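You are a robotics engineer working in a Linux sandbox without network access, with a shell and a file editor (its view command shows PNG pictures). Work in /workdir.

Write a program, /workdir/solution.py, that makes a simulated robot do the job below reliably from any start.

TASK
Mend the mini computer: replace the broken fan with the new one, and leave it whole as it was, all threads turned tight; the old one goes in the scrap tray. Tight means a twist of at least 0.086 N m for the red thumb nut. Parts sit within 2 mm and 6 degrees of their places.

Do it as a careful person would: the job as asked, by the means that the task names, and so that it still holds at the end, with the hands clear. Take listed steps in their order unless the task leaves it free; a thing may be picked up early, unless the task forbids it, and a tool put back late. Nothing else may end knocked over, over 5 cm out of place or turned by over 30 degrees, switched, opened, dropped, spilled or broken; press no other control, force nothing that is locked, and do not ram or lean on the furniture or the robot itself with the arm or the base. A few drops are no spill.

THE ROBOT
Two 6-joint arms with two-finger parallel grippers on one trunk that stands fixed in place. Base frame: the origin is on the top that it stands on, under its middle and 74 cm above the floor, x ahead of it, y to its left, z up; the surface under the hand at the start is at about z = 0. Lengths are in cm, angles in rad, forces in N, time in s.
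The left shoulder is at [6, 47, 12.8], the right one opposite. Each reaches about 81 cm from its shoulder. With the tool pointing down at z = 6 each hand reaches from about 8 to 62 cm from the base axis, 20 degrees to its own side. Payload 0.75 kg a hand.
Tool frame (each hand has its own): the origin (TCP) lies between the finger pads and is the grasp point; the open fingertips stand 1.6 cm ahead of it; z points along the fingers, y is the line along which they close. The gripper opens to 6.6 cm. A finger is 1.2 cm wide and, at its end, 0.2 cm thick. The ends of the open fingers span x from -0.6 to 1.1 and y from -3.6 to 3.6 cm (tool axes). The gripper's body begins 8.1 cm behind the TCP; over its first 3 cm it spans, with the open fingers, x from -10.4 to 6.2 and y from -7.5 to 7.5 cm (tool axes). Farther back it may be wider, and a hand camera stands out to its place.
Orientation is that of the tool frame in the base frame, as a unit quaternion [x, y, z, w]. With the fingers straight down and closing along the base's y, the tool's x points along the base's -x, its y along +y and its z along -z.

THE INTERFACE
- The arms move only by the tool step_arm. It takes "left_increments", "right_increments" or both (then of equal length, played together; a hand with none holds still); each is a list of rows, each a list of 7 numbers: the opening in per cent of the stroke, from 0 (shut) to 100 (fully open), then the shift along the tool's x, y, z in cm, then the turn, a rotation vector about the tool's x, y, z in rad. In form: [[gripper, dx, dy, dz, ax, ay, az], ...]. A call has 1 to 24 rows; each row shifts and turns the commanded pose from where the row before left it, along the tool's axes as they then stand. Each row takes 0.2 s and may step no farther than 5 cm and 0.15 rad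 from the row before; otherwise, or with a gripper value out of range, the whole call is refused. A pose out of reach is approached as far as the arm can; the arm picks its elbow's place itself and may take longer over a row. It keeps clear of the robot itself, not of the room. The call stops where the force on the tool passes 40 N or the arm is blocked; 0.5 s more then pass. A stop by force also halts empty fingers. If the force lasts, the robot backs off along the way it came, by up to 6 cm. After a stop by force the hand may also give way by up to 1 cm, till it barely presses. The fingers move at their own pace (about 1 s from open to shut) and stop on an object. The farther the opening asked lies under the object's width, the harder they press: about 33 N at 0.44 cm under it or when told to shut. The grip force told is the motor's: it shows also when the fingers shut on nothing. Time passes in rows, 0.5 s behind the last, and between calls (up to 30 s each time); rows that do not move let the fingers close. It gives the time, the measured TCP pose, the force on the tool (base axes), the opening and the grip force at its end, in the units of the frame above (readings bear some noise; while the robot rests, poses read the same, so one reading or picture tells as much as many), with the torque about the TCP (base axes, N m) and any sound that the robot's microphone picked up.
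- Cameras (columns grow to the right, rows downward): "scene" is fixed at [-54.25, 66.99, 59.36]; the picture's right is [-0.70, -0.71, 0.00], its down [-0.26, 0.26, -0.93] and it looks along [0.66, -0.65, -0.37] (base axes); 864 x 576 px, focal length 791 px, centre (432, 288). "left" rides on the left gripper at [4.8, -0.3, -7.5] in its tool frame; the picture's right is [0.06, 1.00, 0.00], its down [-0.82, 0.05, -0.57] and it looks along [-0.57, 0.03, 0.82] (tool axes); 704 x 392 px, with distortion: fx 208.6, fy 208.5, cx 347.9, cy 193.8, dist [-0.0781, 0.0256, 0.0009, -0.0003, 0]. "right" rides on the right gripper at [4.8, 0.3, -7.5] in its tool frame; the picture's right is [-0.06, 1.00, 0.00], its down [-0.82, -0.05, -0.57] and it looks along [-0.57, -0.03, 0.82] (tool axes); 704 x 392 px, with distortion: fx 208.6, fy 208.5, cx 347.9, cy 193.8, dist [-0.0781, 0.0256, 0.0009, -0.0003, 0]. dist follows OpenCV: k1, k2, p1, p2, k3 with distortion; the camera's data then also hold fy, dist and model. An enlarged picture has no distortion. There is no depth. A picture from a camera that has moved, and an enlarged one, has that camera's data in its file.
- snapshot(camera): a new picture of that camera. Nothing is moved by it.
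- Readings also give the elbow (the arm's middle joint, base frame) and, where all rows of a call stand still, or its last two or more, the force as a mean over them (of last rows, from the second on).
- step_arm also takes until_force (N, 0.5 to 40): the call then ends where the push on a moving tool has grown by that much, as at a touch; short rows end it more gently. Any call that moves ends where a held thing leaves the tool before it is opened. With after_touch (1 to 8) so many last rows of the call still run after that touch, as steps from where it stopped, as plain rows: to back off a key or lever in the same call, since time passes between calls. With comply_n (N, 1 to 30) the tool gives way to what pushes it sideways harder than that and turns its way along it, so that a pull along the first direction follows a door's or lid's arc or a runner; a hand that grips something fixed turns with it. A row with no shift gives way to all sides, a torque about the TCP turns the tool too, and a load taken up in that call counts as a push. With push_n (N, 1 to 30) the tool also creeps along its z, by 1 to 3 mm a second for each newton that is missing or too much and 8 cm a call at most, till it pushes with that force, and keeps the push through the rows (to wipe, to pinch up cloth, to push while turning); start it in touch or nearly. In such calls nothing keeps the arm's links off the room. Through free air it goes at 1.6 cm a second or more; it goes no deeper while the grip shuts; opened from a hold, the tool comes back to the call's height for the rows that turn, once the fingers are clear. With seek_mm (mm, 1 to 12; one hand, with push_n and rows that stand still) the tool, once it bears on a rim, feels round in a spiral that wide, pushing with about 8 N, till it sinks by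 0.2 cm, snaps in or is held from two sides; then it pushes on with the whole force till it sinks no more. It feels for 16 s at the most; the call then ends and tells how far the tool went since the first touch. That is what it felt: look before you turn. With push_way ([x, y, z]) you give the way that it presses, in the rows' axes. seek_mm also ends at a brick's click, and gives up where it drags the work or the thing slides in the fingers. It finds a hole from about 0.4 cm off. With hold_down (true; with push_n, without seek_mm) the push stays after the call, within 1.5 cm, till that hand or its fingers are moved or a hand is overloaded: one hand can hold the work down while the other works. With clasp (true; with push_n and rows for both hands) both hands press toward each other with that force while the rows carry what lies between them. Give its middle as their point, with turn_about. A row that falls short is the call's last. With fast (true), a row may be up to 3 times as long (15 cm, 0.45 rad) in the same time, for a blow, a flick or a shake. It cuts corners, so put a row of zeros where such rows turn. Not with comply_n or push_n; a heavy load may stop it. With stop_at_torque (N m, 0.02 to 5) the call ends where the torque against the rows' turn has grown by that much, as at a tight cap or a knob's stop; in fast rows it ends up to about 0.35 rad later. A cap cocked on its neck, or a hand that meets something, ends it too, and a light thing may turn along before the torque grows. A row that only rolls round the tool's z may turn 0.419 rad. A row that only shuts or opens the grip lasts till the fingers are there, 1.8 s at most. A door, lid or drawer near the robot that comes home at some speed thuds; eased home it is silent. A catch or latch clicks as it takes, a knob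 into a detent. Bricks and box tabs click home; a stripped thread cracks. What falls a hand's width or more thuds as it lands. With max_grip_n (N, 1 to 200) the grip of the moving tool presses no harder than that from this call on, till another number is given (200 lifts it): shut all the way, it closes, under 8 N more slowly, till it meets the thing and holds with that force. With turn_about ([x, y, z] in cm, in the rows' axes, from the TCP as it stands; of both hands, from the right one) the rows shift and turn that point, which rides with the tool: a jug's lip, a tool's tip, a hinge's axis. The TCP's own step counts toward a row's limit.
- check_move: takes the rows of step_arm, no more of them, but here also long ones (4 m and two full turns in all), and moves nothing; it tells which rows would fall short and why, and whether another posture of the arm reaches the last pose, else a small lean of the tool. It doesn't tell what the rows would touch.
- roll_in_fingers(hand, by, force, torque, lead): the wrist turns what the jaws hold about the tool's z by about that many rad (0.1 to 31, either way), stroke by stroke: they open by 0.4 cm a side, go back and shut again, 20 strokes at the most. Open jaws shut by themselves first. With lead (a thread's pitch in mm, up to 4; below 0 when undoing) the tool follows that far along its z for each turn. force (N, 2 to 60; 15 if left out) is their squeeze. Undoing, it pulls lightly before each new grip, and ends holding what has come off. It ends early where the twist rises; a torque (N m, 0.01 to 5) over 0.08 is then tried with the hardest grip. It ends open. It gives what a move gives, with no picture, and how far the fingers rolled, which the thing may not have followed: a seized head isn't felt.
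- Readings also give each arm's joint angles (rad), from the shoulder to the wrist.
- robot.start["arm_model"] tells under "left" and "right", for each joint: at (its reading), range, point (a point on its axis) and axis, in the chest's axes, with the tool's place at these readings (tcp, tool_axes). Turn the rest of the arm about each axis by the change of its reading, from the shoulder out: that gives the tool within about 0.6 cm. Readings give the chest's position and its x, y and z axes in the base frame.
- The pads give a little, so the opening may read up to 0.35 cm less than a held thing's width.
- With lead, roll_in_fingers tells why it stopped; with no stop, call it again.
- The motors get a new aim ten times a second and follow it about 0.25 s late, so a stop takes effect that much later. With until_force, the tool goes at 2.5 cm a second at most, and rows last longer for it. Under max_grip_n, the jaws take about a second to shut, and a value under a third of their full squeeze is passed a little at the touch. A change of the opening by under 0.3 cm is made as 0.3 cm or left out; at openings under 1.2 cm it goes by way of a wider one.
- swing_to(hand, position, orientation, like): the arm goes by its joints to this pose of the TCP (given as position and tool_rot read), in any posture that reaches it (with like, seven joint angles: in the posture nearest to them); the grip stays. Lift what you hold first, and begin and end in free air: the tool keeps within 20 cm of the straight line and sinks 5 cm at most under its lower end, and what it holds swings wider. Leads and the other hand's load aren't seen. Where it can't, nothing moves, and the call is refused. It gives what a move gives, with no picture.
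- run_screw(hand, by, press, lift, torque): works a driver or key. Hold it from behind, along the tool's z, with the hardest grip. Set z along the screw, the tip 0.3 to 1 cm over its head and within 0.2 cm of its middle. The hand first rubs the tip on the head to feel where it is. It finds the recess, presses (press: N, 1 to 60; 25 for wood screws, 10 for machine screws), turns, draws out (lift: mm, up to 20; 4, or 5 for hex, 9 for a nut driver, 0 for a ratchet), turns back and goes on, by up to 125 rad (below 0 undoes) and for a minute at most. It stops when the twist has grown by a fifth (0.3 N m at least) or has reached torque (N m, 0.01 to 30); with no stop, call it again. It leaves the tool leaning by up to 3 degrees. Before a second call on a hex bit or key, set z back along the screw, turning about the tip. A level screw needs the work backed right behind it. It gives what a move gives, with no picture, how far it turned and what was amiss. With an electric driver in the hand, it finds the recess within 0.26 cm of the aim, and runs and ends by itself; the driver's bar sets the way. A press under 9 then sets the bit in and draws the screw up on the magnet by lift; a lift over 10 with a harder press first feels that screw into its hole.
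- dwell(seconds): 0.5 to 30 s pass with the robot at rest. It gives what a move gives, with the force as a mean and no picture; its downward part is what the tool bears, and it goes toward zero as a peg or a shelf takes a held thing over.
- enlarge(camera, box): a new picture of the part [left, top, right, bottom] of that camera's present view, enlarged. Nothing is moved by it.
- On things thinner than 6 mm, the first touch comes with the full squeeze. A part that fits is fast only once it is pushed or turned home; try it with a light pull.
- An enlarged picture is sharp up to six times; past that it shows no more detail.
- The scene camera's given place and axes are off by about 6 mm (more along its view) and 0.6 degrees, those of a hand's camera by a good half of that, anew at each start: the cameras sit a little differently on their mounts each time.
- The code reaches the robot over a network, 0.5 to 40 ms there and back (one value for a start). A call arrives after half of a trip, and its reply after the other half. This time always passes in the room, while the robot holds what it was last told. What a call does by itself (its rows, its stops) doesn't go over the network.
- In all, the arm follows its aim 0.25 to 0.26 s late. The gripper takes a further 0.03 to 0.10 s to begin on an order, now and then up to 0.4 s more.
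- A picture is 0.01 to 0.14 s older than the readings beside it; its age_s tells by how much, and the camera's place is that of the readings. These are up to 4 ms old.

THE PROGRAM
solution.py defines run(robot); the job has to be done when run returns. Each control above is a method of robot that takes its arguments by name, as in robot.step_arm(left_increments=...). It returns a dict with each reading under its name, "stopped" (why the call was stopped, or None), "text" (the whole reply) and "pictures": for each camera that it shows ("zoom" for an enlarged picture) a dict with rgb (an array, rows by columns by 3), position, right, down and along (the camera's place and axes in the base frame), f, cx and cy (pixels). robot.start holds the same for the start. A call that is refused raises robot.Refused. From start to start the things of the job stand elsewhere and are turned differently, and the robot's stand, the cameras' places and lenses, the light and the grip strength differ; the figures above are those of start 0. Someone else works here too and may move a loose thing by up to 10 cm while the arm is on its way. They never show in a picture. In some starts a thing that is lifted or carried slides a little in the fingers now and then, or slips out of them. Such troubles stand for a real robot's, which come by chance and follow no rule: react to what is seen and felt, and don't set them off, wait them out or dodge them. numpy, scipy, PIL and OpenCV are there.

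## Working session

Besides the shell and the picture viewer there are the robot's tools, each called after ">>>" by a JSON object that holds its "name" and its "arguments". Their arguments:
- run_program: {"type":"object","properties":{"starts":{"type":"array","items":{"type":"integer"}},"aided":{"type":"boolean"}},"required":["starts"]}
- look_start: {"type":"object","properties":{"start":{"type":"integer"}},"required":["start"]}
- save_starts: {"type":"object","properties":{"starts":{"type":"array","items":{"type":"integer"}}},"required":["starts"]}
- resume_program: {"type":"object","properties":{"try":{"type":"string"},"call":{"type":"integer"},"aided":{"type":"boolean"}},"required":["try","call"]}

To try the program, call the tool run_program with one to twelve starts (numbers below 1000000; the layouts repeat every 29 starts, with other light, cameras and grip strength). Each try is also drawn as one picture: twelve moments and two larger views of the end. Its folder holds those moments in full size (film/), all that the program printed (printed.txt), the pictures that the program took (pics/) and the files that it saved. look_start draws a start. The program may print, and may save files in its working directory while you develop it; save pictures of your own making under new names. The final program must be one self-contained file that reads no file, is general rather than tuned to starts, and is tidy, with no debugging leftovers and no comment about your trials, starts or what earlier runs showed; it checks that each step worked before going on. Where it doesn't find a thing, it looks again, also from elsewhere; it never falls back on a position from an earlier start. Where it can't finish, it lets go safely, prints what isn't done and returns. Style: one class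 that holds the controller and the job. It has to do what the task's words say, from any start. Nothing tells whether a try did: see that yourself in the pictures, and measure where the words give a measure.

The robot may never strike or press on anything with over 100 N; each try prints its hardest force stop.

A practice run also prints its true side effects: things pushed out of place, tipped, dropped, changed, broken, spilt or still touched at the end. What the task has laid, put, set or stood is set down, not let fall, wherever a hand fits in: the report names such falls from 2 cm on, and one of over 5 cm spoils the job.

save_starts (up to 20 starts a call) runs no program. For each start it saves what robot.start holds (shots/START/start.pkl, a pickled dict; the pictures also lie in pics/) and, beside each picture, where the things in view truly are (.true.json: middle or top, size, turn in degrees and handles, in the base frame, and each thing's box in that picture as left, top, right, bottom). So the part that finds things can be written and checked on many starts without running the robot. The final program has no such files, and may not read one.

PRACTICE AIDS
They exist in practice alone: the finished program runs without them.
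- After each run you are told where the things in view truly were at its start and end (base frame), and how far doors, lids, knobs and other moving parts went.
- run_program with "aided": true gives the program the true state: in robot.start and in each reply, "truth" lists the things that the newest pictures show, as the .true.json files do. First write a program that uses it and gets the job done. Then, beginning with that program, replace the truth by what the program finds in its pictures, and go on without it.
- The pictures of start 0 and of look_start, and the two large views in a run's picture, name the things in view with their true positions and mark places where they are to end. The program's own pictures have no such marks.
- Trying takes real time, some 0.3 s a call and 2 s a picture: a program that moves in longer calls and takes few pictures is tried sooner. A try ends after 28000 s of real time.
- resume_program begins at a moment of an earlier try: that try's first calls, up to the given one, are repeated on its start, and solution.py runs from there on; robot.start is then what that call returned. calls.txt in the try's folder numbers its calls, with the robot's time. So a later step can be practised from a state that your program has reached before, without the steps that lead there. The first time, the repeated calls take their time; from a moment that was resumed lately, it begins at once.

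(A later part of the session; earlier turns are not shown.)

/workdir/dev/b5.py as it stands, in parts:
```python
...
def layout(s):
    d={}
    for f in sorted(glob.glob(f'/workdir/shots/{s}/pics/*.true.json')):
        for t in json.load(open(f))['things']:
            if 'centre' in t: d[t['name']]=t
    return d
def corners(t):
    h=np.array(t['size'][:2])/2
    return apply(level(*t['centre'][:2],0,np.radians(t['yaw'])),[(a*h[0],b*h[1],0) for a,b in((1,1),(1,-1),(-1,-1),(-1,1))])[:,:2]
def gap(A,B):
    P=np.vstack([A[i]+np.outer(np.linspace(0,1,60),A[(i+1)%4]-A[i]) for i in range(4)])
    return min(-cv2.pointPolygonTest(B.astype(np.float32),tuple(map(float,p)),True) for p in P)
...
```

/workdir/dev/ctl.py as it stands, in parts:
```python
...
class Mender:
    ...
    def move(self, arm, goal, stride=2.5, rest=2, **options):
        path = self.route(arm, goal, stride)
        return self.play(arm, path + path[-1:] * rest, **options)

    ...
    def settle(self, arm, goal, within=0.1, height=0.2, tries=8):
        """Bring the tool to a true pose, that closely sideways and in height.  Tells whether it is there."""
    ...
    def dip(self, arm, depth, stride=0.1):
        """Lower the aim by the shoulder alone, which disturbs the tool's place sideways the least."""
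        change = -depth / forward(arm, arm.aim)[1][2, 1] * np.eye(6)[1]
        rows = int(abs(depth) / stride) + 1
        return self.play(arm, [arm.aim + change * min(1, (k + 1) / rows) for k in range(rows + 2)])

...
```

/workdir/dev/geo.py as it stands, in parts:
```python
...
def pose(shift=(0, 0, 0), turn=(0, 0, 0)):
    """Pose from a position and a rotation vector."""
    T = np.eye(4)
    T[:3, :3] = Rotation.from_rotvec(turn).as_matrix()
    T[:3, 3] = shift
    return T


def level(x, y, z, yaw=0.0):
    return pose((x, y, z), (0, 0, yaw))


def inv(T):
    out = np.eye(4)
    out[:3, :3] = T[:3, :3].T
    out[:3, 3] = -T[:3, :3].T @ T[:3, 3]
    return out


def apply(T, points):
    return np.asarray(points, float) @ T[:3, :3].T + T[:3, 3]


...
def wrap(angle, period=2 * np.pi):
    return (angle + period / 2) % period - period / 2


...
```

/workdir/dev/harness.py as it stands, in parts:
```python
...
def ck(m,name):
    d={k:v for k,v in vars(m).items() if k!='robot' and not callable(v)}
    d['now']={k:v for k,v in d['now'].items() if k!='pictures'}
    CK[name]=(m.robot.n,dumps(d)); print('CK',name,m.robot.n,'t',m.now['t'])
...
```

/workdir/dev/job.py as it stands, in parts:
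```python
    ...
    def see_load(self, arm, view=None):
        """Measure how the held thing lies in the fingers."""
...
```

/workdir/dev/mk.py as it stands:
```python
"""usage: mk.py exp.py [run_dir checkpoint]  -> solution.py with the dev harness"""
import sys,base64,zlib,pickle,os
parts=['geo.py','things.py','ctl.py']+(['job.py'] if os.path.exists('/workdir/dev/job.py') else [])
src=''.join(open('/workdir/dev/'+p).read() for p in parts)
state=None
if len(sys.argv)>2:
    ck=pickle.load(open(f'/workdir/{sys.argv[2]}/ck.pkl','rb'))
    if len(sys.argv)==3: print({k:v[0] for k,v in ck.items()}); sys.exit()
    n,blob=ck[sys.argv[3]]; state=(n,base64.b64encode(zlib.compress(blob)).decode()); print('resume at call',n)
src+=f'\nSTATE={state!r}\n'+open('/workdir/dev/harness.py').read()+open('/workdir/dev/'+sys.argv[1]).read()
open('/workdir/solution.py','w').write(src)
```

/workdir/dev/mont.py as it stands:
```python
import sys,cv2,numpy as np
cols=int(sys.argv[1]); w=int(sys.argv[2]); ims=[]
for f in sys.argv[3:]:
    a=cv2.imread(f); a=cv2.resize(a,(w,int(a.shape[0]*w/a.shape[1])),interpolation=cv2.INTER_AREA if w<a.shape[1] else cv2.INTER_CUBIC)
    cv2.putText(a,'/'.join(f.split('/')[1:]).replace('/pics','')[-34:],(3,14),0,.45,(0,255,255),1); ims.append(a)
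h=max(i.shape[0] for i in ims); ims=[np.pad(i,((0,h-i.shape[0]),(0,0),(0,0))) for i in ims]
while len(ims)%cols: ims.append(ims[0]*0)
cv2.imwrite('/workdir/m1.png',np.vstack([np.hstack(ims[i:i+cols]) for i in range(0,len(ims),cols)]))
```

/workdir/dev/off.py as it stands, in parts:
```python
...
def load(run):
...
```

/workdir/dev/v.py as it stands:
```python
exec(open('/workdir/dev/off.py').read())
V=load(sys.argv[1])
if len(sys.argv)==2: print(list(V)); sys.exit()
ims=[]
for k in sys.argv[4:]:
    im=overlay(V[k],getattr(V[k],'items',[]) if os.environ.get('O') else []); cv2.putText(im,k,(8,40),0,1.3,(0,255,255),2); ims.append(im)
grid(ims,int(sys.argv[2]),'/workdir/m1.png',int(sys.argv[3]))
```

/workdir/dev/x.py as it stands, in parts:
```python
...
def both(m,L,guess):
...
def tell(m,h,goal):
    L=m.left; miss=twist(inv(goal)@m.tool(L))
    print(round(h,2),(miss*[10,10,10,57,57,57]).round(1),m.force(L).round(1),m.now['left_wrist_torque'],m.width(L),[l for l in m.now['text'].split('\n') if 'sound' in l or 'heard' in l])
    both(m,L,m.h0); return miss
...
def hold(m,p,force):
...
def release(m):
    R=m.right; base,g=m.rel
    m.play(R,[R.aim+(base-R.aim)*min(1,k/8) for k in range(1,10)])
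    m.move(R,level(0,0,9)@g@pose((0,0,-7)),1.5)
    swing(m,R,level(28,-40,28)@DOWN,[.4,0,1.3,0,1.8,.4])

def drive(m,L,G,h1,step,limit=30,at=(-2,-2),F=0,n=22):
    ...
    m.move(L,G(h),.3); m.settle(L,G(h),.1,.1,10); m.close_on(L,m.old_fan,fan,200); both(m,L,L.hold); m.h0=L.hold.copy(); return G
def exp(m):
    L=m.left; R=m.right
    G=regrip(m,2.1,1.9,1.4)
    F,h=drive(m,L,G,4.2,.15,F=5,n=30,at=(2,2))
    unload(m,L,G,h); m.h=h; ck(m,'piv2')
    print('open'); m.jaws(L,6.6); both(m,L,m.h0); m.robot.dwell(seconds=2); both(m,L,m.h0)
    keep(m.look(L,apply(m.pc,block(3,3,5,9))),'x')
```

>>> {"name": "resume_program", "arguments": {"try": "runs/026_start1", "call": 234, "aided": true}}

```text
start 1: the program ran to its end; ended at 671 s after 54 calls; force stops 0; side effects: mc base is still touched; picture: runs/027_start1/film.png
truly, at the start (base frame, cm): mini computer middle [22.3, 14.4, 4.4], turned -45.0 degrees; new fan middle [40.8, 3.9, 0.8], turned 122.0 degrees; dust filter middle [22.3, 14.4, 7.0], turned -45.0 degrees; finger guard middle [22.3, 14.4, 7.5], turned -45.0 degrees; red thumb nut middle [19.4, 14.4, 8.3], turned -45.0 degrees; red thumb nut middle [25.1, 14.4, 8.3], turned -45.0 degrees; broken fan middle [22.3, 14.4, 5.9], turned -45.0 degrees; scrap tray top [27.5, -17.3, 0.4], turned -58.0 degrees; scrap tray middle [27.5, -17.3, 1.4], turned -58.0 degrees
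truly, at the end (base frame, cm): mini computer middle [22.3, 14.7, 4.4], turned -43.0 degrees; new fan middle [40.8, 3.9, 0.8], turned 122.0 degrees; dust filter middle [29.0, 32.8, 0.3], turned -43.0 degrees; finger guard middle [18.9, 30.9, 0.3], turned -43.0 degrees; red thumb nut middle [6.6, 26.9, 0.6], turned -71.0 degrees; red thumb nut middle [4.6, 21.0, 0.6], turned -82.0 degrees; broken fan middle [22.3, 14.7, 8.7], turned -43.0 degrees; scrap tray top [27.5, -17.3, 0.4], turned -58.0 degrees; scrap tray middle [27.5, -17.3, 1.4], turned -58.0 degrees; leaflet middle [57.6, 9.4, 13.3], turned -91.0 degrees
.4] [0.23, 0.12, -0.09] 4.88 []
      13 1.0 0.97 fan/pc [ 0.3 -0.  25.3 -4.4 -0.2  0. ] fan/grip [-0.   0.  -0.  -0.2  0.1 -0. ] pc [ 0.3  0.2 -0.1  0.3 -0.1 -0. ] studs [23.8, 26.8]
F 22.5 2.59 [ 0.6 -0.4  0.5  0.1  0.1  0.1] [ -1.6  -4.4 -16.8] [0.36, 0.24, -0.07] 4.88 []
      14 1.0 0.97 fan/pc [ 0.1  0.5 26.1 -4.2 -0.2 -0.2] fan/grip [ 0.   0.  -0.  -0.2  0.1 -0. ] pc [ 0.3  0.2 -0.   0.2 -0.1  0.1] studs [24.7, 27.5]
F 23.1 2.68 [ 0.5 -0.5  0.5  0.1  0.1  0.1] [ -0.3  -5.4 -19.6] [0.33, 0.25, -0.13] 4.88 []
      15 1.0 0.96 fan/pc [ 0.2  0.6 27.1 -4.2 -0.2 -0.2] fan/grip [-0.   0.   0.  -0.2  0.1 -0. ] pc [ 0.3  0.1 -0.1  0.2 -0.1  0.1] studs [25.8, 28.6]
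F 23.7 2.78 [ 0.4 -0.4  0.6  0.   0.   0. ] [ -1.6  -4.2 -18.3] [0.24, 0.18, -0.12] 4.88 []
      16 1.0 0.97 fan/pc [ 0.2  0.6 28.2 -4.2 -0.1 -0.2] fan/grip [-0.  -0.  -0.  -0.3  0.2  0. ] pc [ 0.1  0.  -0.3  0.1 -0.   0.1] studs [26.8, 29.7]
F 24.3 2.87 [ 0.2 -0.6  0.1  0.1 -0.1  0.1] [ -1.6  -3.7 -20.3] [0.27, 0.18, -0.17] 4.88 []
      17 1.0 0.97 fan/pc [ 0.2  0.7 29.7 -3.9 -0.1 -0.2] fan/grip [-0.   0.  -0.  -0.2  0.1 -0. ] pc [ 0.4  0.  -0.5  0.  -0.1 -0. ] studs [28.4, 31.1]
F 24.5 3.01 [ 0.3 -0.7  0.1  0.1  0.1  0. ] [ -0.3  -4.  -19.2] [0.25, 0.23, -0.05] 4.88 []
      18 1.0 0.96 fan/pc [ 0.3  0.7 31.  -4.1 -0.1 -0.1] fan/grip [-0.   0.  -0.  -0.2  0.2 -0. ] pc [ 0.3  0.  -0.2  0.  -0.1 -0. ] studs [29.6, 32.4]
F 24.6 3.15 [ 0.1 -0.3  0.6  0.2  0.   0.1] [ -0.2  -6.3 -19.6] [0.21, 0.2, -0.18] 4.88 []
      19 1.0 0.96 fan/pc [ 0.1  0.8 32.1 -4.  -0.2 -0.1] fan/grip [ 0.   0.  -0.  -0.2  0.2 -0. ] pc [ 0.3 -0.  -0.5 -0.  -0.1 -0. ] studs [30.7, 33.4]
F 25.2 3.24 [ -3.4  -7.7 -18.9   3.2   0.3  -0.4] [-0.2  0.7 -1.3] [0.07, 0.03, 0.09] 4.88 []
      20 0.82 0.96 fan/pc [ 8.6  7.7 52.4 -4.2 -2.9  0.3] fan/grip [ 0.   0.  -0.  -0.3  0.2 -0. ] pc [ 0.3 -3.6 -0.4 -0.1 -0.3 -0. ] studs [52.0, 52.9]
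  settle 2 [ 0.2  0.1  0.3 -0.1  0.  -0.1]
5.13 [ 0.2  0.1  0.3 -0.1  0.  -0.1] [-0.2  0.  -0.6] [0.01, -0.04, 0.01] 4.88 []
      21 0.75 0.96 fan/pc [-0.7 -2.2 52.2 -3.9 -0.1  0. ] fan/grip [ 0.   0.  -0.  -0.3  0.2 -0. ] pc [ 0.4  2.6 -0.5 -0.2  0.   0. ] studs [50.9, 53.6]
CK piv2 283 t 666.5
open
      22 1.0 0.17 fan/pc [ 0.   0.4 47.  -5.4  0.3 -1.7] fan/grip [-0.1  0.6 -5.3 -1.8  0.6 -1.7] pc [ 0.5  0.4 -0.4 -0.1 -0.1  0. ] studs [45.0, 49.0]
      23 1.0 0.2 fan/pc [-0.2  1.2 43.  -2.7 -0.1  0.8] fan/grip [-0.4  1.6 -9.3  0.9  0.1  0.8] pc [ 0.4  0.3 -0.6 -0.1 -0.1  0. ] studs [42.1, 43.9]
```

```bash
cd /workdir; cut -c1-230 runs/027_start1/printed.txt | sed 's/pc \[[^]]*\] studs/studs/' | head -32
```

```text
  settle 1 [ 0.2 -0.5 -0.1 -0.2  0.2  0. ]
  shut 4.88 33.0 [0.444 0.281 0.072]
      0 1.0 0.98 fan/pc [ 0.   0.2 22.1 -3.8  0.1  0.1] fan/grip [-0.1  0.3 -0.   0.2 -0.2  0.1] studs [20.8, 23.5]
F 5 2.25 [ 0.6 -0.3  1.5 -0.2  0.2 -0.1] [ 1.6 -3.4 -5.4] [0.18, 0.19, -0.01] 4.88 []
      1 1.0 0.98 fan/pc [-0.1  0.2 22.1 -3.7  0.  -0. ] fan/grip [ 0. -0.  0. -0.  0. -0.] studs [20.8, 23.4]
F 6.7 2.25 [ 0.6 -0.3  1.6 -0.2 -0.1  0. ] [ 1.3 -3.7 -5.8] [0.23, 0.05, 0.05] 4.88 []
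      2 1.0 0.98 fan/pc [ 0.   0.2 22.  -3.5 -0.  -0.1] fan/grip [ 0.  0. -0. -0.  0. -0.] studs [20.8, 23.3]
F 8.4 2.24 [ 0.5 -0.2  1.5 -0.2 -0.1  0. ] [ 1.  -2.5 -5.9] [0.23, 0.19, -0.03] 4.88 []
      3 1.0 0.98 fan/pc [-0.   0.3 22.1 -3.6 -0.  -0.2] fan/grip [-0.  0. -0. -0.  0. -0.] studs [20.8, 23.3]
F 10.0 2.24 [ 0.5 -0.2  1.5 -0.1 -0.   0.2] [ 1.  -3.6 -5.9] [0.22, 0.22, -0.02] 4.88 []
      4 1.0 0.98 fan/pc [-0.1  0.3 22.1 -3.5 -0.1 -0.2] fan/grip [-0.  0. -0. -0.  0. -0.] studs [20.9, 23.3]
F 11.6 2.24 [ 0.6 -0.3  1.5  0.1 -0.1 -0.1] [ 0.7 -3.2 -7.1] [0.27, 0.14, -0.02] 4.88 []
      5 1.0 0.97 fan/pc [ 0.   0.4 22.1 -3.6 -0.2  0. ] fan/grip [-0.  0.  0. -0.  0. -0.] studs [20.9, 23.3]
F 13.3 2.24 [ 0.5 -0.2  1.4  0.  -0.   0.1] [  0.9  -3.8 -11.2] [0.28, 0.16, 0.03] 4.88 []
      6 1.0 0.98 fan/pc [-0.   0.3 22.2 -3.7 -0.2 -0.1] fan/grip [ 0.  -0.   0.  -0.1  0.1  0. ] studs [21.0, 23.4]
F 14.8 2.25 [ 0.5 -0.3  1.4  0.1  0.2  0.1] [  0.6  -3.6 -11.2] [0.32, 0.29, 0.03] 4.88 []
      7 1.0 0.97 fan/pc [-0.   0.2 22.3 -3.9 -0.2 -0.1] fan/grip [-0.   0.  -0.  -0.1  0.1 -0. ] studs [21.0, 23.6]
F 16.3 2.26 [ 0.7 -0.3  1.3  0.1  0.1  0. ] [ -0.7  -2.5 -12.4] [0.28, 0.23, -0.02] 4.88 []
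      8 1.0 0.97 fan/pc [ 0.1  0.2 22.4 -3.8 -0.2  0. ] fan/grip [-0.   0.   0.  -0.1  0.1  0. ] studs [21.1, 23.6]
F 17.8 2.28 [ 0.8 -0.2  1.2  0.3 -0.   0.1] [ -0.7  -4.4 -11.9] [0.32, 0.32, -0.12] 4.88 []
      9 1.0 0.97 fan/pc [-0.1  0.1 22.6 -3.8 -0.4 -0.2] fan/grip [-0.   0.  -0.  -0.1  0.1 -0. ] studs [21.4, 23.8]
F 19.0 2.31 [ 0.8 -0.2  1.1  0.2  0.1  0. ] [ -0.3  -2.9 -14.6] [0.17, 0.23, -0.02] 4.88 []
      10 1.0 0.97 fan/pc [ 0.   0.1 22.9 -3.9 -0.4 -0.1] fan/grip [ 0.   0.  -0.  -0.1  0.1 -0. ] studs [21.6, 24.1]
F 20.2 2.36 [ 1.  -0.4  0.9  0.3 -0.   0.1] [ -0.5  -3.7 -14.1] [0.34, 0.17, -0.08] 4.88 []
      11 1.0 0.97 fan/pc [ 0.   0.1 23.5 -4.1 -0.3 -0.2] fan/grip [-0.   0.   0.  -0.1  0.1 -0. ] studs [22.2, 24.8]
F 21.2 2.41 [ 1.3 -0.5  0.2  0.1  0.2  0.2] [ -1.1  -2.4 -18.3] [0.28, 0.11, -0.11] 4.88 []
      12 1.0 0.97 fan/pc [ 0.1 -0.1 24.7 -4.4 -0.1 -0.2] fan/grip [-0.   0.   0.  -0.1  0.1  0. ] studs [23.2, 26.2]
F 21.5 2.54 [ 1.1 -0.5  1.   0.1  0.2 -0. ] [ -1.6  -3.8 -19.4] [0.23, 0.12, -0.09] 4.88 []
      13 1.0 0.97 fan/pc [ 0.3 -0.  25.3 -4.4 -0.2  0. ] fan/grip [-0.   0.  -0.  -0.2  0.1 -0. ] studs [23.8, 26.8]
F 22.5 2.59 [ 0.6 -0.4  0.5  0.1  0.1  0.1] [ -1.6  -4.4 -16.8] [0.36, 0.24, -0.07] 4.88 []
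      14 1.0 0.97 fan/pc [ 0.1  0.5 26.1 -4.2 -0.2 -0.2] fan/grip [ 0.   0.  -0.  -0.2  0.1 -0. ] studs [24.7, 27.5]
F 23.1 2.68 [ 0.5 -0.5  0.5  0.1  0.1  0.1] [ -0.3  -5.4 -19.6] [0.33, 0.25, -0.13] 4.88 []
```

```bash
cd /workdir
python3 - <<'E'
s=open('dev/x13.py').read()
s=s[:s.index('def exp')]
s+='''
def exp(m):
    L=m.left; R=m.right; grip=m.grip
    c=level(-2,-2,5.95)
    G=lambda h:m.pc@level(0,0,h)@c@pose(turn=np.array([1,-1,0])*.707*np.radians(1.8))@inv(c)@grip
    F,h=drive(m,L,G,4.0,.4,F=20)
    m.stack.remove(m.old_fan); m.move(L,G(6),.5)
    release(m); ck(m,'out')
    m.see_load(L)
    for z in (4.4,4.0):
        m.settle(L,m.pc@level(0,0,5.2+z)@inv(L.hold),.06,.2,20); both(m,L,m.h0)
    G=lambda h:m.pc@level(0,0,5.2+h)@inv(hold0)
    hold0=L.hold.copy()
    m.dip(L,1.3); tell(m,3,G(3))
    drive(m,L,G,.1,-.3)
'''
open('dev/x14.py','w').write(s)
E
cat dev/both.py dev/x14.py > dev/x.py; python3 dev/mk.py x.py runs/025_start1 mid
```

```text
resume at call 221
```

>>> {"name": "resume_program", "arguments": {"try": "runs/025_start1", "call": 221, "aided": true}}

```text
start 1: the program ran to its end; ended at 690 s after 64 calls; force stops 0; side effects: mc fan old is still touched; picture: runs/028_start1/film.png
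truly, at the start (base frame, cm): mini computer middle [22.3, 14.4, 4.4], turned -45.0 degrees; new fan middle [40.8, 3.9, 0.8], turned 122.0 degrees; dust filter middle [22.3, 14.4, 7.0], turned -45.0 degrees; finger guard middle [22.3, 14.4, 7.5], turned -45.0 degrees; red thumb nut middle [19.4, 14.4, 8.3], turned -45.0 degrees; red thumb nut middle [25.1, 14.4, 8.3], turned -45.0 degrees; broken fan middle [22.3, 14.4, 5.9], turned -45.0 degrees; scrap tray top [27.5, -17.3, 0.4], turned -58.0 degrees; scrap tray middle [27.5, -17.3, 1.4], turned -58.0 degrees
truly, at the end (base frame, cm): mini computer middle [22.3, 14.7, 4.4], turned -43.0 degrees; new fan middle [40.8, 3.9, 0.8], turned 122.0 degrees; dust filter middle [29.0, 32.8, 0.3], turned -43.0 degrees; finger guard middle [18.9, 30.9, 0.3], turned -43.0 degrees; red thumb nut middle [6.6, 26.9, 0.6], turned -71.0 degrees; red thumb nut middle [4.6, 21.0, 0.6], turned -82.0 degrees; broken fan middle [22.3, 14.7, 6.0], turned -43.0 degrees; scrap tray top [27.5, -17.3, 0.4], turned -58.0 degrees; scrap tray middle [27.5, -17.3, 1.4], turned -58.0 degrees; leaflet middle [57.6, 9.4, 13.3], turned -91.0 degrees
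6  0.1  0.2] fan/grip [-0.1 -0.4  0.1  0.7 -0.4  0. ] pc [-0.1  0.1 -0.  -0.1 -0.1  0. ] studs [28.0, 27.7]
F -18.9 2.46 [ 0.  -0.2 -0.6 -0.1  0.1 -0.2] [-0.6 -2.  16.2] [0.1, 0.48, 0.1] 4.88 []
      17 1.0 0.95 fan/pc [-0.1 -0.1 25.2  0.9  0.1  0.2] fan/grip [-0.2 -0.3  0.1  0.6 -0.4  0. ] pc [ 0.2 -0.2  0.2 -0.2  0.  -0. ] studs [25.4, 24.9]
F -19.6 2.22 [ 0.  -0.3 -0.6  0.  -0.  -0.2] [-0.2 -1.3 16.7] [0.21, 0.49, 0.11] 4.88 []
      18 1.0 0.97 fan/pc [ 0.  -0.1 22.8  0.9  0.1  0.1] fan/grip [-0.2 -0.4  0.1  0.6 -0.3  0. ] pc [ 0.3 -0.2  0.2 -0.2 -0.1  0.1] studs [23.1, 22.5]
F -20.3 1.98 [ 0.  -0.1  1.1 -0.2 -0.   0.1] [ 0.6 -2.  16.9] [0.21, 0.43, 0.06] 4.88 []
      19 1.0 0.97 fan/pc [-0.  -0.  18.9  0.7  0.2 -0.1] fan/grip [-0.2 -0.4  0.1  0.6 -0.3  0.1] pc [ 0.1 -0.1 -0.  -0.1  0.  -0.1] studs [19.1, 18.7]
F -19.0 1.57 [ 0.   0.1 -1.5  0.  -0.   0.1] [-0.5  0.2 16.3] [0.18, 0.46, 0.02] 4.88 []
      20 1.0 0.95 fan/pc [-0.1 -0.2 17.1  0.8 -0.  -0.1] fan/grip [-0.2 -0.3  0.1  0.5 -0.3  0. ] pc [-0.  -0.1  0.3 -0.2  0.   0. ] studs [17.4, 16.8]
F -20.9 1.42 [ 0.  -0.2  0.7 -0.   0.  -0.1] [ 0.2 -0.1 15.3] [0.02, 0.35, 0.1] 4.88 []
      21 1.0 0.96 fan/pc [-0.  -0.1 13.5  0.8  0.1  0.1] fan/grip [-0.1 -0.3  0.1  0.5 -0.3  0. ] pc [ 0.3 -0.2  0.2 -0.2 -0.1 -0. ] studs [13.8, 13.3]
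F -20.0 1.05 [-0.3 -0.1  0.6  0.2 -0.1 -0. ] [ 0.2 -1.4 16.5] [0.15, 0.45, 0.06] 4.88 []
      22 1.0 0.95 fan/pc [-0.   0.3 10.2  1.3 -0.   0.2] fan/grip [-0.2 -0.3  0.2  1.  -0.3  0.1] pc [ 0.2 -0.1  0.1 -0.2 -0.  -0.1] studs [10.6, 9.7]
F -19.2 0.69 [-0.1  0.2 -0.5 -0.   0.1 -0.1] [-0.5  0.2 15.3] [0.16, 0.36, 0.07] 4.88 []
      23 1.0 0.95 fan/pc [-0.3  0.   7.5  1.   0.1  0.1] fan/grip [-0.1 -0.4  0.2  0.9 -0.3  0. ] pc [ 0.2 -0.1  0.2 -0.1 -0.  -0.1] studs [7.8, 7.2]
F -19.8 0.44 [ 0.   0.1  0.  -0.1 -0.1  0. ] [ 0.  -0.8 16.3] [0.16, 0.47, 0.1] 4.88 []
      24 1.0 0.95 fan/pc [-0.2  0.   4.6  1.3  0.2  0. ] fan/grip [-0.2 -0.3  0.2  0.9 -0.3  0.1] pc [ 0.1 -0.1  0.1 -0.2 -0.  -0. ] studs [5.0, 4.2]
F -19.8 0.14 [-0.2 -0.2 -0.5  0.  -0.1  0. ] [ 0.1  0.  15. ] [-0.04, 0.35, 0.01] 4.88 []
      25 1.0 0.95 fan/pc [0.  0.2 2.  1.1 0.1 0. ] fan/grip [-0.1 -0.3  0.2  0.9 -0.3  0. ] pc [ 0.3 -0.1  0.3 -0.1 -0.1 -0.1] studs [2.3, 1.6]
F -20.5 -0.11 [ 0.2  0.1 -1.4  0.1 -0.  -0. ] [ 0.  -0.2 19.2] [0.19, 0.5, 0.15] 4.88 []
      26 1.0 0.94 fan/pc [-0.1 -0.2  0.5  1.1 -0.1  0.1] fan/grip [-0.1 -0.4  0.2  0.8 -0.3  0.1] pc [-0.  -0.1  0.2 -0.1  0.  -0. ] studs [0.9, 0.1]
```

```bash
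cd /workdir; cut -c1-230 runs/028_start1/printed.txt | sed 's/pc \[[^]]*\] studs/studs/' | head -60
```

```text
F 20 1.74 [-0.5 -0.1  3.3 -0.6 -0.1  0.6] [  1.1  -5.4 -20.3] [-0.21, -0.33, -0.08] 4.88 []
      0 1.0 0.98 fan/pc [-0.2 -0.1 15.   1.5 -0.8 -0.4] fan/grip [-0.2 -0.4 -0.2 -0.1 -0.3  0.1] studs [15.8, 14.2]
F 24.3 1.8 [-0.2 -0.4  0.8 -0.2 -0.3  0.1] [  2.5  -4.6 -19.3] [-0.13, -0.35, -0.11] 4.88 []
      1 1.0 0.99 fan/pc [ 0.1 -0.1 18.1  1.8 -1.1 -0. ] fan/grip [-0.1 -0.4 -0.2 -0.1 -0.3  0.1] studs [19.1, 17.2]
F 25.3 2.12 [-0.6 -0.5  0.4  0.1 -0.1  0. ] [  2.2  -4.4 -19.3] [-0.17, -0.37, -0.04] 4.88 []
      2 1.0 0.99 fan/pc [ 0.  -0.  21.9  1.6 -1.4  0. ] fan/grip [-0.1 -0.3 -0.2 -0.1 -0.3  0. ] studs [23.0, 20.9]
F 25.8 2.48 [-0.5 -0.2  0.1  0.2 -0.1  0.1] [  2.   -3.8 -20.3] [-0.2, -0.35, -0.05] 4.88 []
      3 1.0 0.99 fan/pc [-0.1  0.  25.6  1.5 -1.4  0. ] fan/grip [-0.2 -0.3 -0.2 -0.  -0.3  0.1] studs [26.7, 24.6]
F 26.0 2.87 [-0.6 -0.2 -0.3  0.2 -0.1 -0.1] [  2.1  -3.4 -20.4] [-0.2, -0.52, 0.0] 4.88 []
      4 1.0 0.98 fan/pc [-0.2  0.  29.9  1.5 -1.4  0.2] fan/grip [-0.2 -0.4 -0.1 -0.  -0.3  0.1] studs [30.9, 29.0]
F 25.6 3.3 [  1.3  -3.1 -15.8   2.1   1.   -0.3] [ 1.1 -0.9 -2.5] [-0.04, -0.08, 0.01] 4.88 []
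      5 0.96 0.96 fan/pc [ 3.  -2.6 49.9  0.4 -3.3  0.3] fan/grip [-0.2 -0.4 -0.1 -0.  -0.3  0.1] studs [51.2, 48.6]
swing [ 0.308 -0.408  1.802  0.     1.748 -0.303]
swung | t: 593.7 | right_position: [28.0, -39.9, 27.16] | right_tool_rot: [-0.005, 1.0, -0.005, -0.014] | right_ft_force: [-0.9, 1.0, -2.9] | right_wrist_torque: [0.03, -0.05, 0.05] | right_gripper_width: 0.08 | right_finger_force
CK out 237 t 593.7
 load 6 0.92 [0.017 0.044 0.028 0.069 0.006 0.044]
  settle 5 [ 0.2  0.  -0.   0.1  0.2  0.1]
      7 1.0 0.95 fan/pc [-0.3 -0.9 44.2 -0.1 -0.1 -0.2] fan/grip [-0.1 -0.4 -0.1 -0.1 -0.3  0. ] studs [44.2, 44.2]
  settle 4 [ 0.2  0.1  0.3 -0.1 -0.1 -0.1]
      8 1.0 0.94 fan/pc [-0.3 -0.5 39.9  0.3  0.1  0.2] fan/grip [-0.1 -0.4 -0.1 -0.1 -0.3  0. ] studs [40.0, 39.9]
3 [ 0.2 -0.4 -3.9 -1.1 -0.7 -0. ] [-1.9  3.7  5.3] [0.0, -0.18, 0.03] 4.88 []
      9 1.0 0.94 fan/pc [ 0.  -0.3 34.   0.9  1.1  0. ] fan/grip [-0.2 -0.4 -0.1 -0.  -0.4  0. ] studs [34.0, 34.1]
F 0 3.09 [ 0.3 -0.8 -2.3 -0.2 -0.1 -0.1] [ 0.5 -1.1  5.5] [0.23, 0.13, -0.02] 4.88 []
      10 1.0 0.94 fan/pc [ 0.5 -0.6 33.4  0.5  0.1  0.1] fan/grip [-0.2 -0.4 -0.1  0.  -0.3  0.1] studs [33.5, 33.3]
F -2.9 3.02 [ 0.2 -0.7 -3.1  0.2  0.  -0. ] [-0.2  1.7  3.8] [0.06, 0.02, -0.02] 4.88 []
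      11 1.0 0.95 fan/pc [ 0.5 -0.5 33.4  0.2 -0.3  0. ] fan/grip [-0.2 -0.4 -0.1  0.  -0.4  0. ] studs [33.6, 33.2]
F -6.9 3.03 [ 0.2 -0.7 -2.8  0.4  0.1 -0. ] [0.9 0.5 7.8] [-0.01, 0.14, 0.02] 4.88 []
      12 1.0 0.95 fan/pc [ 0.6 -0.5 33.2  0.2 -0.4 -0. ] fan/grip [-0.2 -0.4 -0.1  0.  -0.4  0. ] studs [33.4, 33.0]
F -10.5 3.01 [ 0.3 -0.3 -2.1  0.2  0.2 -0.2] [0.8 0.6 9.6] [-0.05, 0.31, -0.01] 4.88 []
      13 1.0 0.94 fan/pc [ 0.1 -0.4 32.2  0.1 -0.3  0.2] fan/grip [-0.2 -0.4 -0.1 -0.  -0.4  0. ] studs [32.3, 32.1]
F -13.2 2.92 [ 0.2 -0.1 -2.2  0.  -0.1 -0.1] [-1.1  0.9 13. ] [0.01, 0.29, 0.03] 4.88 []
      14 1.0 0.94 fan/pc [ 0.2 -0.6 31.5  0.2  0.   0.3] fan/grip [-0.2 -0.4 -0.1 -0.1 -0.3  0.1] studs [31.6, 31.4]
F -16.0 2.84 [ 0.2 -0.3 -1.9  0.  -0.1 -0.1] [ 2.  -0.5 17.1] [0.23, 0.42, 0.0] 4.88 []
      15 1.0 0.92 fan/pc [ 0.2 -0.4 30.3  0.1  0.1  0.1] fan/grip [-0.2 -0.4 -0.2 -0.1 -0.3  0. ] studs [30.3, 30.2]
F -18.5 2.73 [-0.1  0.2 -0.3 -0.1  0.2 -0.2] [-0.5 -0.4 15.1] [0.02, 0.29, 0.08] 4.88 []
      16 1.0 0.95 fan/pc [ 0.  -0.2 27.8  0.6  0.1  0.2] fan/grip [-0.1 -0.4  0.1  0.7 -0.4  0. ] studs [28.0, 27.7]
F -18.9 2.46 [ 0.  -0.2 -0.6 -0.1  0.1 -0.2] [-0.6 -2.  16.2] [0.1, 0.48, 0.1] 4.88 []
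      17 1.0 0.95 fan/pc [-0.1 -0.1 25.2  0.9  0.1  0.2] fan/grip [-0.2 -0.3  0.1  0.6 -0.4  0. ] studs [25.4, 24.9]
F -19.6 2.22 [ 0.  -0.3 -0.6  0.  -0.  -0.2] [-0.2 -1.3 16.7] [0.21, 0.49, 0.11] 4.88 []
      18 1.0 0.97 fan/pc [ 0.  -0.1 22.8  0.9  0.1  0.1] fan/grip [-0.2 -0.4  0.1  0.6 -0.3  0. ] studs [23.1, 22.5]
F -20.3 1.98 [ 0.  -0.1  1.1 -0.2 -0.   0.1] [ 0.6 -2.  16.9] [0.21, 0.43, 0.06] 4.88 []
      19 1.0 0.97 fan/pc [-0.  -0.  18.9  0.7  0.2 -0.1] fan/grip [-0.2 -0.4  0.1  0.6 -0.3  0.1] studs [19.1, 18.7]
F -19.0 1.57 [ 0.   0.1 -1.5  0.  -0.   0.1] [-0.5  0.2 16.3] [0.18, 0.46, 0.02] 4.88 []
      20 1.0 0.95 fan/pc [-0.1 -0.2 17.1  0.8 -0.  -0.1] fan/grip [-0.2 -0.3  0.1  0.5 -0.3  0. ] studs [17.4, 16.8]
F -20.9 1.42 [ 0.  -0.2  0.7 -0.   0.  -0.1] [ 0.2 -0.1 15.3] [0.02, 0.35, 0.1] 4.88 []
      21 1.0 0.96 fan/pc [-0.  -0.1 13.5  0.8  0.1  0.1] fan/grip [-0.1 -0.3  0.1  0.5 -0.3  0. ] studs [13.8, 13.3]
F -20.0 1.05 [-0.3 -0.1  0.6  0.2 -0.1 -0. ] [ 0.2 -1.4 16.5] [0.15, 0.45, 0.06] 4.88 []
      22 1.0 0.95 fan/pc [-0.   0.3 10.2  1.3 -0.   0.2] fan/grip [-0.2 -0.3  0.2  1.  -0.3  0.1] studs [10.6, 9.7]
F -19.2 0.69 [-0.1  0.2 -0.5 -0.   0.1 -0.1] [-0.5  0.2 15.3] [0.16, 0.36, 0.07] 4.88 []
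      23 1.0 0.95 fan/pc [-0.3  0.   7.5  1.   0.1  0.1] fan/grip [-0.1 -0.4  0.2  0.9 -0.3  0. ] studs [7.8, 7.2]
F -19.8 0.44 [ 0.   0.1  0.  -0.1 -0.1  0. ] [ 0.  -0.8 16.3] [0.16, 0.47, 0.1] 4.88 []
      24 1.0 0.95 fan/pc [-0.2  0.   4.6  1.3  0.2  0. ] fan/grip [-0.2 -0.3  0.2  0.9 -0.3  0.1] studs [5.0, 4.2]
F -19.8 0.14 [-0.2 -0.2 -0.5  0.  -0.1  0. ] [ 0.1  0.  15. ] [-0.04, 0.35, 0.01] 4.88 []
      25 1.0 0.95 fan/pc [0.  0.2 2.  1.1 0.1 0. ] fan/grip [-0.1 -0.3  0.2  0.9 -0.3  0. ] studs [2.3, 1.6]
F -20.5 -0.11 [ 0.2  0.1 -1.4  0.1 -0.  -0. ] [ 0.  -0.2 19.2] [0.19, 0.5, 0.15] 4.88 []
      26 1.0 0.94 fan/pc [-0.1 -0.2  0.5  1.1 -0.1  0.1] fan/grip [-0.1 -0.4  0.2  0.8 -0.3  0.1] studs [0.9, 0.1]
```

```bash
cd /workdir
cat dev/off.py; cat > dev/b7.py <<'E'
__name__='x'
exec(open('/workdir/dev/b5.py').read())
for s in range(29):
    d=layout(s); t=d['mini computer']; P=level(*t['centre'][:2],0,np.radians(t['yaw']))
    N=apply(P,[(2,2,0),(-2,-2,0)])[:,:2]
    D=lambda p:[round(float(np.hypot(p[0]-6,p[1]-y)),1) for y in(47,-47)]
    nd=np.max([D(n) for n in N],0); w=int(nd[1]<nd[0]); sh=np.array([6,(-47,47)[w]])-P[:2,3]
    off=np.degrees(wrap(np.arctan2(sh[1],sh[0])-np.radians(t['yaw']+225)))
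    g=lambda n:(np.round(d[n]['centre'][:2]).astype(int).tolist(),D(d[n]['centre'])) if n in d else None
    print(s,np.round(t['centre'][:2]),round(t['yaw']),'nuts',nd,'LR'[w],'holder-stud',round(off),'fan',g('new fan'),'tray',g('scrap tray'),'leafgap',round(gap(corners(t),corners(d['leaflet'])),1) if 'leaflet' in d else None)
E
python3 dev/b7.py; python3 dev/mont.py 3 620 shots/3/pics/000_scene.png shots/6/pics/000_scene.png shots/17/pics/000_scene.png shots/3/pics/000_left.png shots/6/pics/000_left.png shots/17/pics/000_left.png shots/3/pics/000_right.png shots/6/pics/000_right.png shots/17/pics/000_right.png
```

```text
# offline helpers
import pickle,sys,os
exec(open('/workdir/dev/geo.py').read()); exec(open('/workdir/dev/things.py').read())
np.set_printoptions(precision=3,suppress=True,linewidth=200)
def load(run):
    out={}
    for v in pickle.load(open(f'/workdir/runs/{run}/views.pkl','rb')):
        pic=dict(v['pic'],rgb=cv2.imdecode(v['png'],1))
        w=view_of(pic,v['camera']); w.free=cv2.imdecode(v['free'],0)
        for k in v:
            if k not in('pic','png','free','camera'): setattr(w,k,v[k])
        out[v['tag']]=w
    return out
def overlay(view,items,name=None,s=2):
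    im=cv2.resize(view.rgb[...,::-1].copy(),None,fx=s,fy=s,interpolation=cv2.INTER_CUBIC)
    for o,T in items:
        for u in project(view.pic,apply(T,showing(view,o,T)[:,:3])): cv2.circle(im,tuple(np.round((u*s+(s-1)/2)*16).astype(int)),14,(0,255,0),-1,cv2.LINE_AA,4)
    if name: cv2.imwrite(name,im)
    return im
def rect(view,T,z,half,cell,c=(0,0)):
    g=np.arange(-half,half+cell/2,cell); x,y=np.meshgrid(g+c[0],-g+c[1])
    u=project(view.pic,apply(T,np.stack([x,y,0*x+z],-1))).astype(np.float32)
    return cv2.remap(view.rgb[...,::-1].copy(),u[...,0],u[...,1],cv2.INTER_CUBIC)
def grid(ims,cols,name,w=None):
    if w: ims=[cv2.resize(i,(w,int(w*i.shape[0]/i.shape[1])),interpolation=cv2.INTER_AREA) for i in ims]
    H=max(i.shape[0] for i in ims); W=max(i.shape[1] for i in ims)
    out=np.zeros((H*((len(ims)+cols-1)//cols),W*cols,3),np.uint8)
    for k,i in enumerate(ims): out[k//cols*H:k//cols*H+i.shape[0],k%cols*W:k%cols*W+i.shape[1]]=i
    cv2.imwrite(name,out)
def shape_fit(model,theta,views,Ts,reaches=(4,3,2,2),sig=None,hide=None,fixT=False):
    """model(theta)->outline (fixed point count). joint fit of theta and poses"""
    theta=np.array(theta,float); t0=theta.copy(); n=len(theta); Ts=list(Ts)
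    sig=np.full(n,.3) if sig is None else np.array(sig)
    for reach in reaches:
        o=model(theta); data=[]
        for v,T in zip(views,Ts):
            w=hide(v,T) if hide else v
            oo=np.c_[o[:,:9]]; s=showing(w,oo,T)
            idx=np.nonzero((oo[:,None,:6]==s[None,:,:6]).all(2).any(1))[0]
            e,nn,f=nearest_edges(w,o[idx],T,reach); data.append((idx[f],e[f],nn[f]))
        def res(x):
            o=model(x[:n]); out=[(x[:n]-t0)/sig*.3]
            for k,(v,T,(idx,e,nn)) in enumerate(zip(views,Ts,data)):
                Tk=T if fixT else nudge(T,x[n+6*k:n+6*k+6])
                out.append(((e-project(v.pic,apply(Tk,o[idx,:3])))*nn).sum(1))
            return np.concatenate(out)
        r=least_squares(res,np.r_[theta,np.zeros(0 if fixT else 6*len(Ts))],loss='cauchy',f_scale=.3*reach,x_scale='jac')
        theta=r.x[:n]
        if not fixT: Ts=[nudge(T,r.x[n+6*k:n+6*k+6]) for k,T in enumerate(Ts)]
    print('theta',theta,'median px',np.median(np.abs(r.fun[n:])).round(2))
    return theta,Ts
0 [20.  2.] -38 nuts [47.2 52.6] L holder-stud 67 fan ([37, -13], [67.0, 46.1]) tray ([31, -26], [77.1, 32.9]) leafgap 13.9
1 [22. 14.] -45 nuts [37.8 64.3] L holder-stud 75 fan ([41, 4], [55.4, 61.7]) tray ([28, -17], [67.8, 36.7]) leafgap None
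2 [24.  7.] -38 nuts [44.9 58.4] L holder-stud 64 fan ([21, -11], [60.2, 39.0]) tray ([33, -24], [76.4, 35.3]) leafgap 12.0
3 [20.  9.] -21 nuts [41.1 59.3] L holder-stud 52 fan ([16, -5], [52.8, 43.2]) tray ([38, -18], [72.0, 43.3]) leafgap 10.2
4 [33.  5.] -96 nuts [53.  59.7] L holder-stud 113 fan ([10, -17], [64.0, 30.5]) tray ([16, -1], [49.0, 47.3]) leafgap 3.8
5 [17. -3.] -122 nuts [53.7 48.4] R holder-stud 0 fan ([19, -26], [74.4, 24.6]) tray ([36, -15], [69.2, 43.8]) leafgap 19.5
6 [34. -1.] -98 nuts [58.3 55.6] R holder-stud -6 fan ([14, -2], [49.3, 46.2]) tray ([35, -20], [72.6, 39.8]) leafgap 6.6
7 [24.  2.] -94 nuts [51.  53.5] L holder-stud 119 fan ([27, -26], [76.3, 29.3]) tray ([10, -25], [72.1, 22.5]) leafgap 3.6
8 [33.  2.] -135 nuts [55.1 58.4] L holder-stud 151 fan ([29, -14], [65.2, 40.4]) tray ([22, -26], [74.8, 26.6]) leafgap 5.9
9 [16. 14.] -33 nuts [35.  62.5] L holder-stud 69 fan ([14, -5], [52.6, 42.9]) tray ([19, -23], [71.5, 26.8]) leafgap 5.1
10 [24.  3.] -123 nuts [50.  55.7] L holder-stud 149 fan ([30, -20], [71.1, 36.7]) tray ([22, -33], [81.8, 20.8]) leafgap 10.8
11 [31.  0.] -136 nuts [55.3 56.1] L holder-stud 153 fan ([25, -28], [77.6, 26.7]) tray ([9, -17], [63.7, 30.5]) leafgap 7.0
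12 [20. 10.] -138 nuts [41.8 62.1] L holder-stud 169 fan ([29, -13], [64.7, 40.9]) tray ([15, -17], [64.6, 31.5]) leafgap 9.6
13 [22.  9.] -104 nuts [44.3 59.9] L holder-stud 133 fan ([19, -9], [57.1, 40.4]) tray ([35, -15], [68.8, 42.8]) leafgap 15.6
14 [17.  7.] -137 nuts [44.  57.9] L holder-stud 171 fan ([38, 0], [56.5, 56.7]) tray ([25, -16], [66.0, 36.1]) leafgap 19.7
15 [28.  9.] -45 nuts [45.9 61.2] L holder-stud 68 fan ([32, -10], [63.2, 45.2]) tray ([15, -13], [60.2, 35.5]) leafgap 6.8
16 [24.  8.] -122 nuts [45.8 60.5] L holder-stud 149 fan ([20, -9], [57.7, 40.2]) tray ([37, -16], [70.5, 43.2]) leafgap 10.9
17 [28. 11.] -141 nuts [44.8 64.8] L holder-stud 165 fan ([25, -11], [60.8, 40.9]) tray ([12, -16], [63.1, 31.8]) leafgap 3.8
18 [24. 11.] -57 nuts [42.4 60.8] L holder-stud 85 fan ([14, -5], [52.3, 43.2]) tray ([35, -13], [66.6, 45.0]) leafgap 16.5
19 [27.  2.] -106 nuts [52.8 54.8] L holder-stud 128 fan ([6, -9], [55.6, 38.4]) tray ([26, -28], [77.7, 27.2]) leafgap 5.2
20 [23.  7.] -106 nuts [46.3 58.4] L holder-stud 134 fan ([33, -12], [65.3, 43.7]) tray ([38, -26], [80.0, 38.6]) leafgap 15.0
21 [21.  9.] -69 nuts [42.8 58.3] L holder-stud 99 fan ([36, 7], [50.2, 61.5]) tray ([29, -12], [63.6, 41.3]) leafgap 20.5
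22 [16.  9.] -122 nuts [42.6 59.1] L holder-stud 157 fan ([14, -14], [61.3, 34.2]) tray ([22, -30], [78.7, 23.5]) leafgap 6.1
23 [14. 12.] -177 nuts [37.7 61.9] L holder-stud -146 fan ([-4, -14], [62.1, 34.0]) tray ([20, -18], [66.9, 32.1]) leafgap 11.5
24 [17.  4.] -122 nuts [46.9 54.9] L holder-stud 155 fan ([32, -7], [60.3, 47.8]) tray ([28, -25], [75.3, 31.1]) leafgap 17.5
25 [19. 13.] -85 nuts [38.5 63.2] L holder-stud 118 fan ([30, -2], [54.4, 51.2]) tray None leafgap None
26 [14. 16.] -79 nuts [34.6 64.4] L holder-stud 117 fan ([13, -8], [55.7, 39.5]) tray ([21, -28], [76.2, 24.2]) leafgap 5.3
27 [26. 14.] -104 nuts [41.4 66.5] L holder-stud 131 fan ([31, -2], [55.2, 51.1]) tray ([24, -23], [72.2, 30.0]) leafgap 13.7
28 [18. -3.] -56 nuts [52.3 46.3] R holder-stud -65 fan ([26, -20], [69.5, 33.9]) tray ([28, -33], [83.4, 25.9]) leafgap 12.2
```

View /workdir/m1.png

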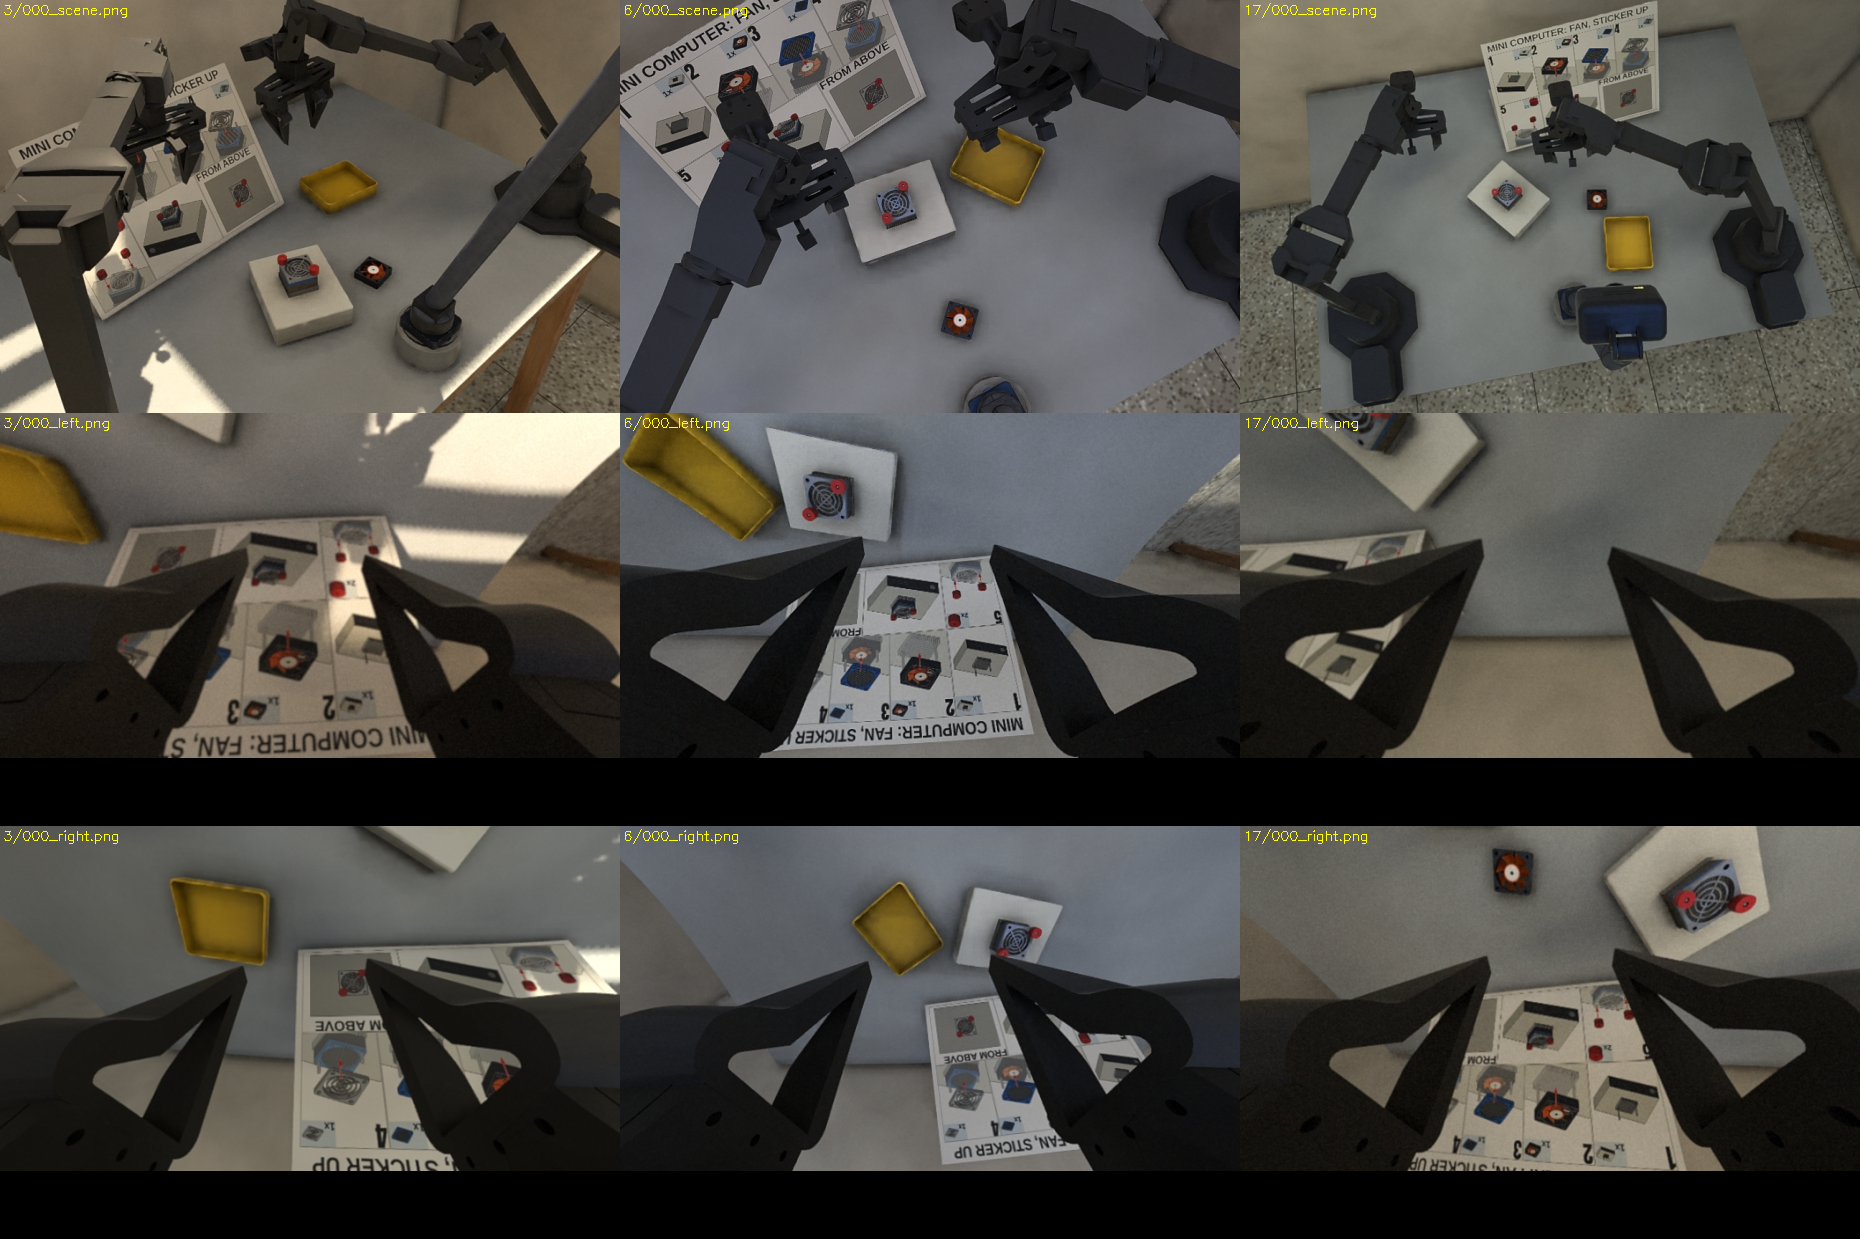

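```bash
cd /workdir; python3 - <<'E'
import pickle
d=pickle.load(open('shots/0/start.pkl','rb')); print(d['arm_model']['right']['range'])
E
ls runs/028_start1/pics | head -30; python3 dev/v.py 028_start1 2 900 6 7 9 13
```

```text
[[-3.05433, 3.05433], [-1.81514, 1.22173], [0.0, 0.0], [0.03491, 3.10669], [-3.05433, 3.05433], [-1.8326, 2.19911], [-3.05433, 3.05433]]
269_zoom.json
269_zoom.png
271_zoom.json
271_zoom.png
273_zoom.json
273_zoom.png
275_zoom.json
275_zoom.png
277_zoom.json
277_zoom.png
279_zoom.json
279_zoom.png
281_zoom.json
281_zoom.png
286_zoom.json
286_zoom.png
293_zoom.json
293_zoom.png
299_zoom.json
299_zoom.png
301_zoom.json
301_zoom.png
303_zoom.json
303_zoom.png
305_zoom.json
305_zoom.png
307_zoom.json
307_zoom.png
309_zoom.json
309_zoom.png
```

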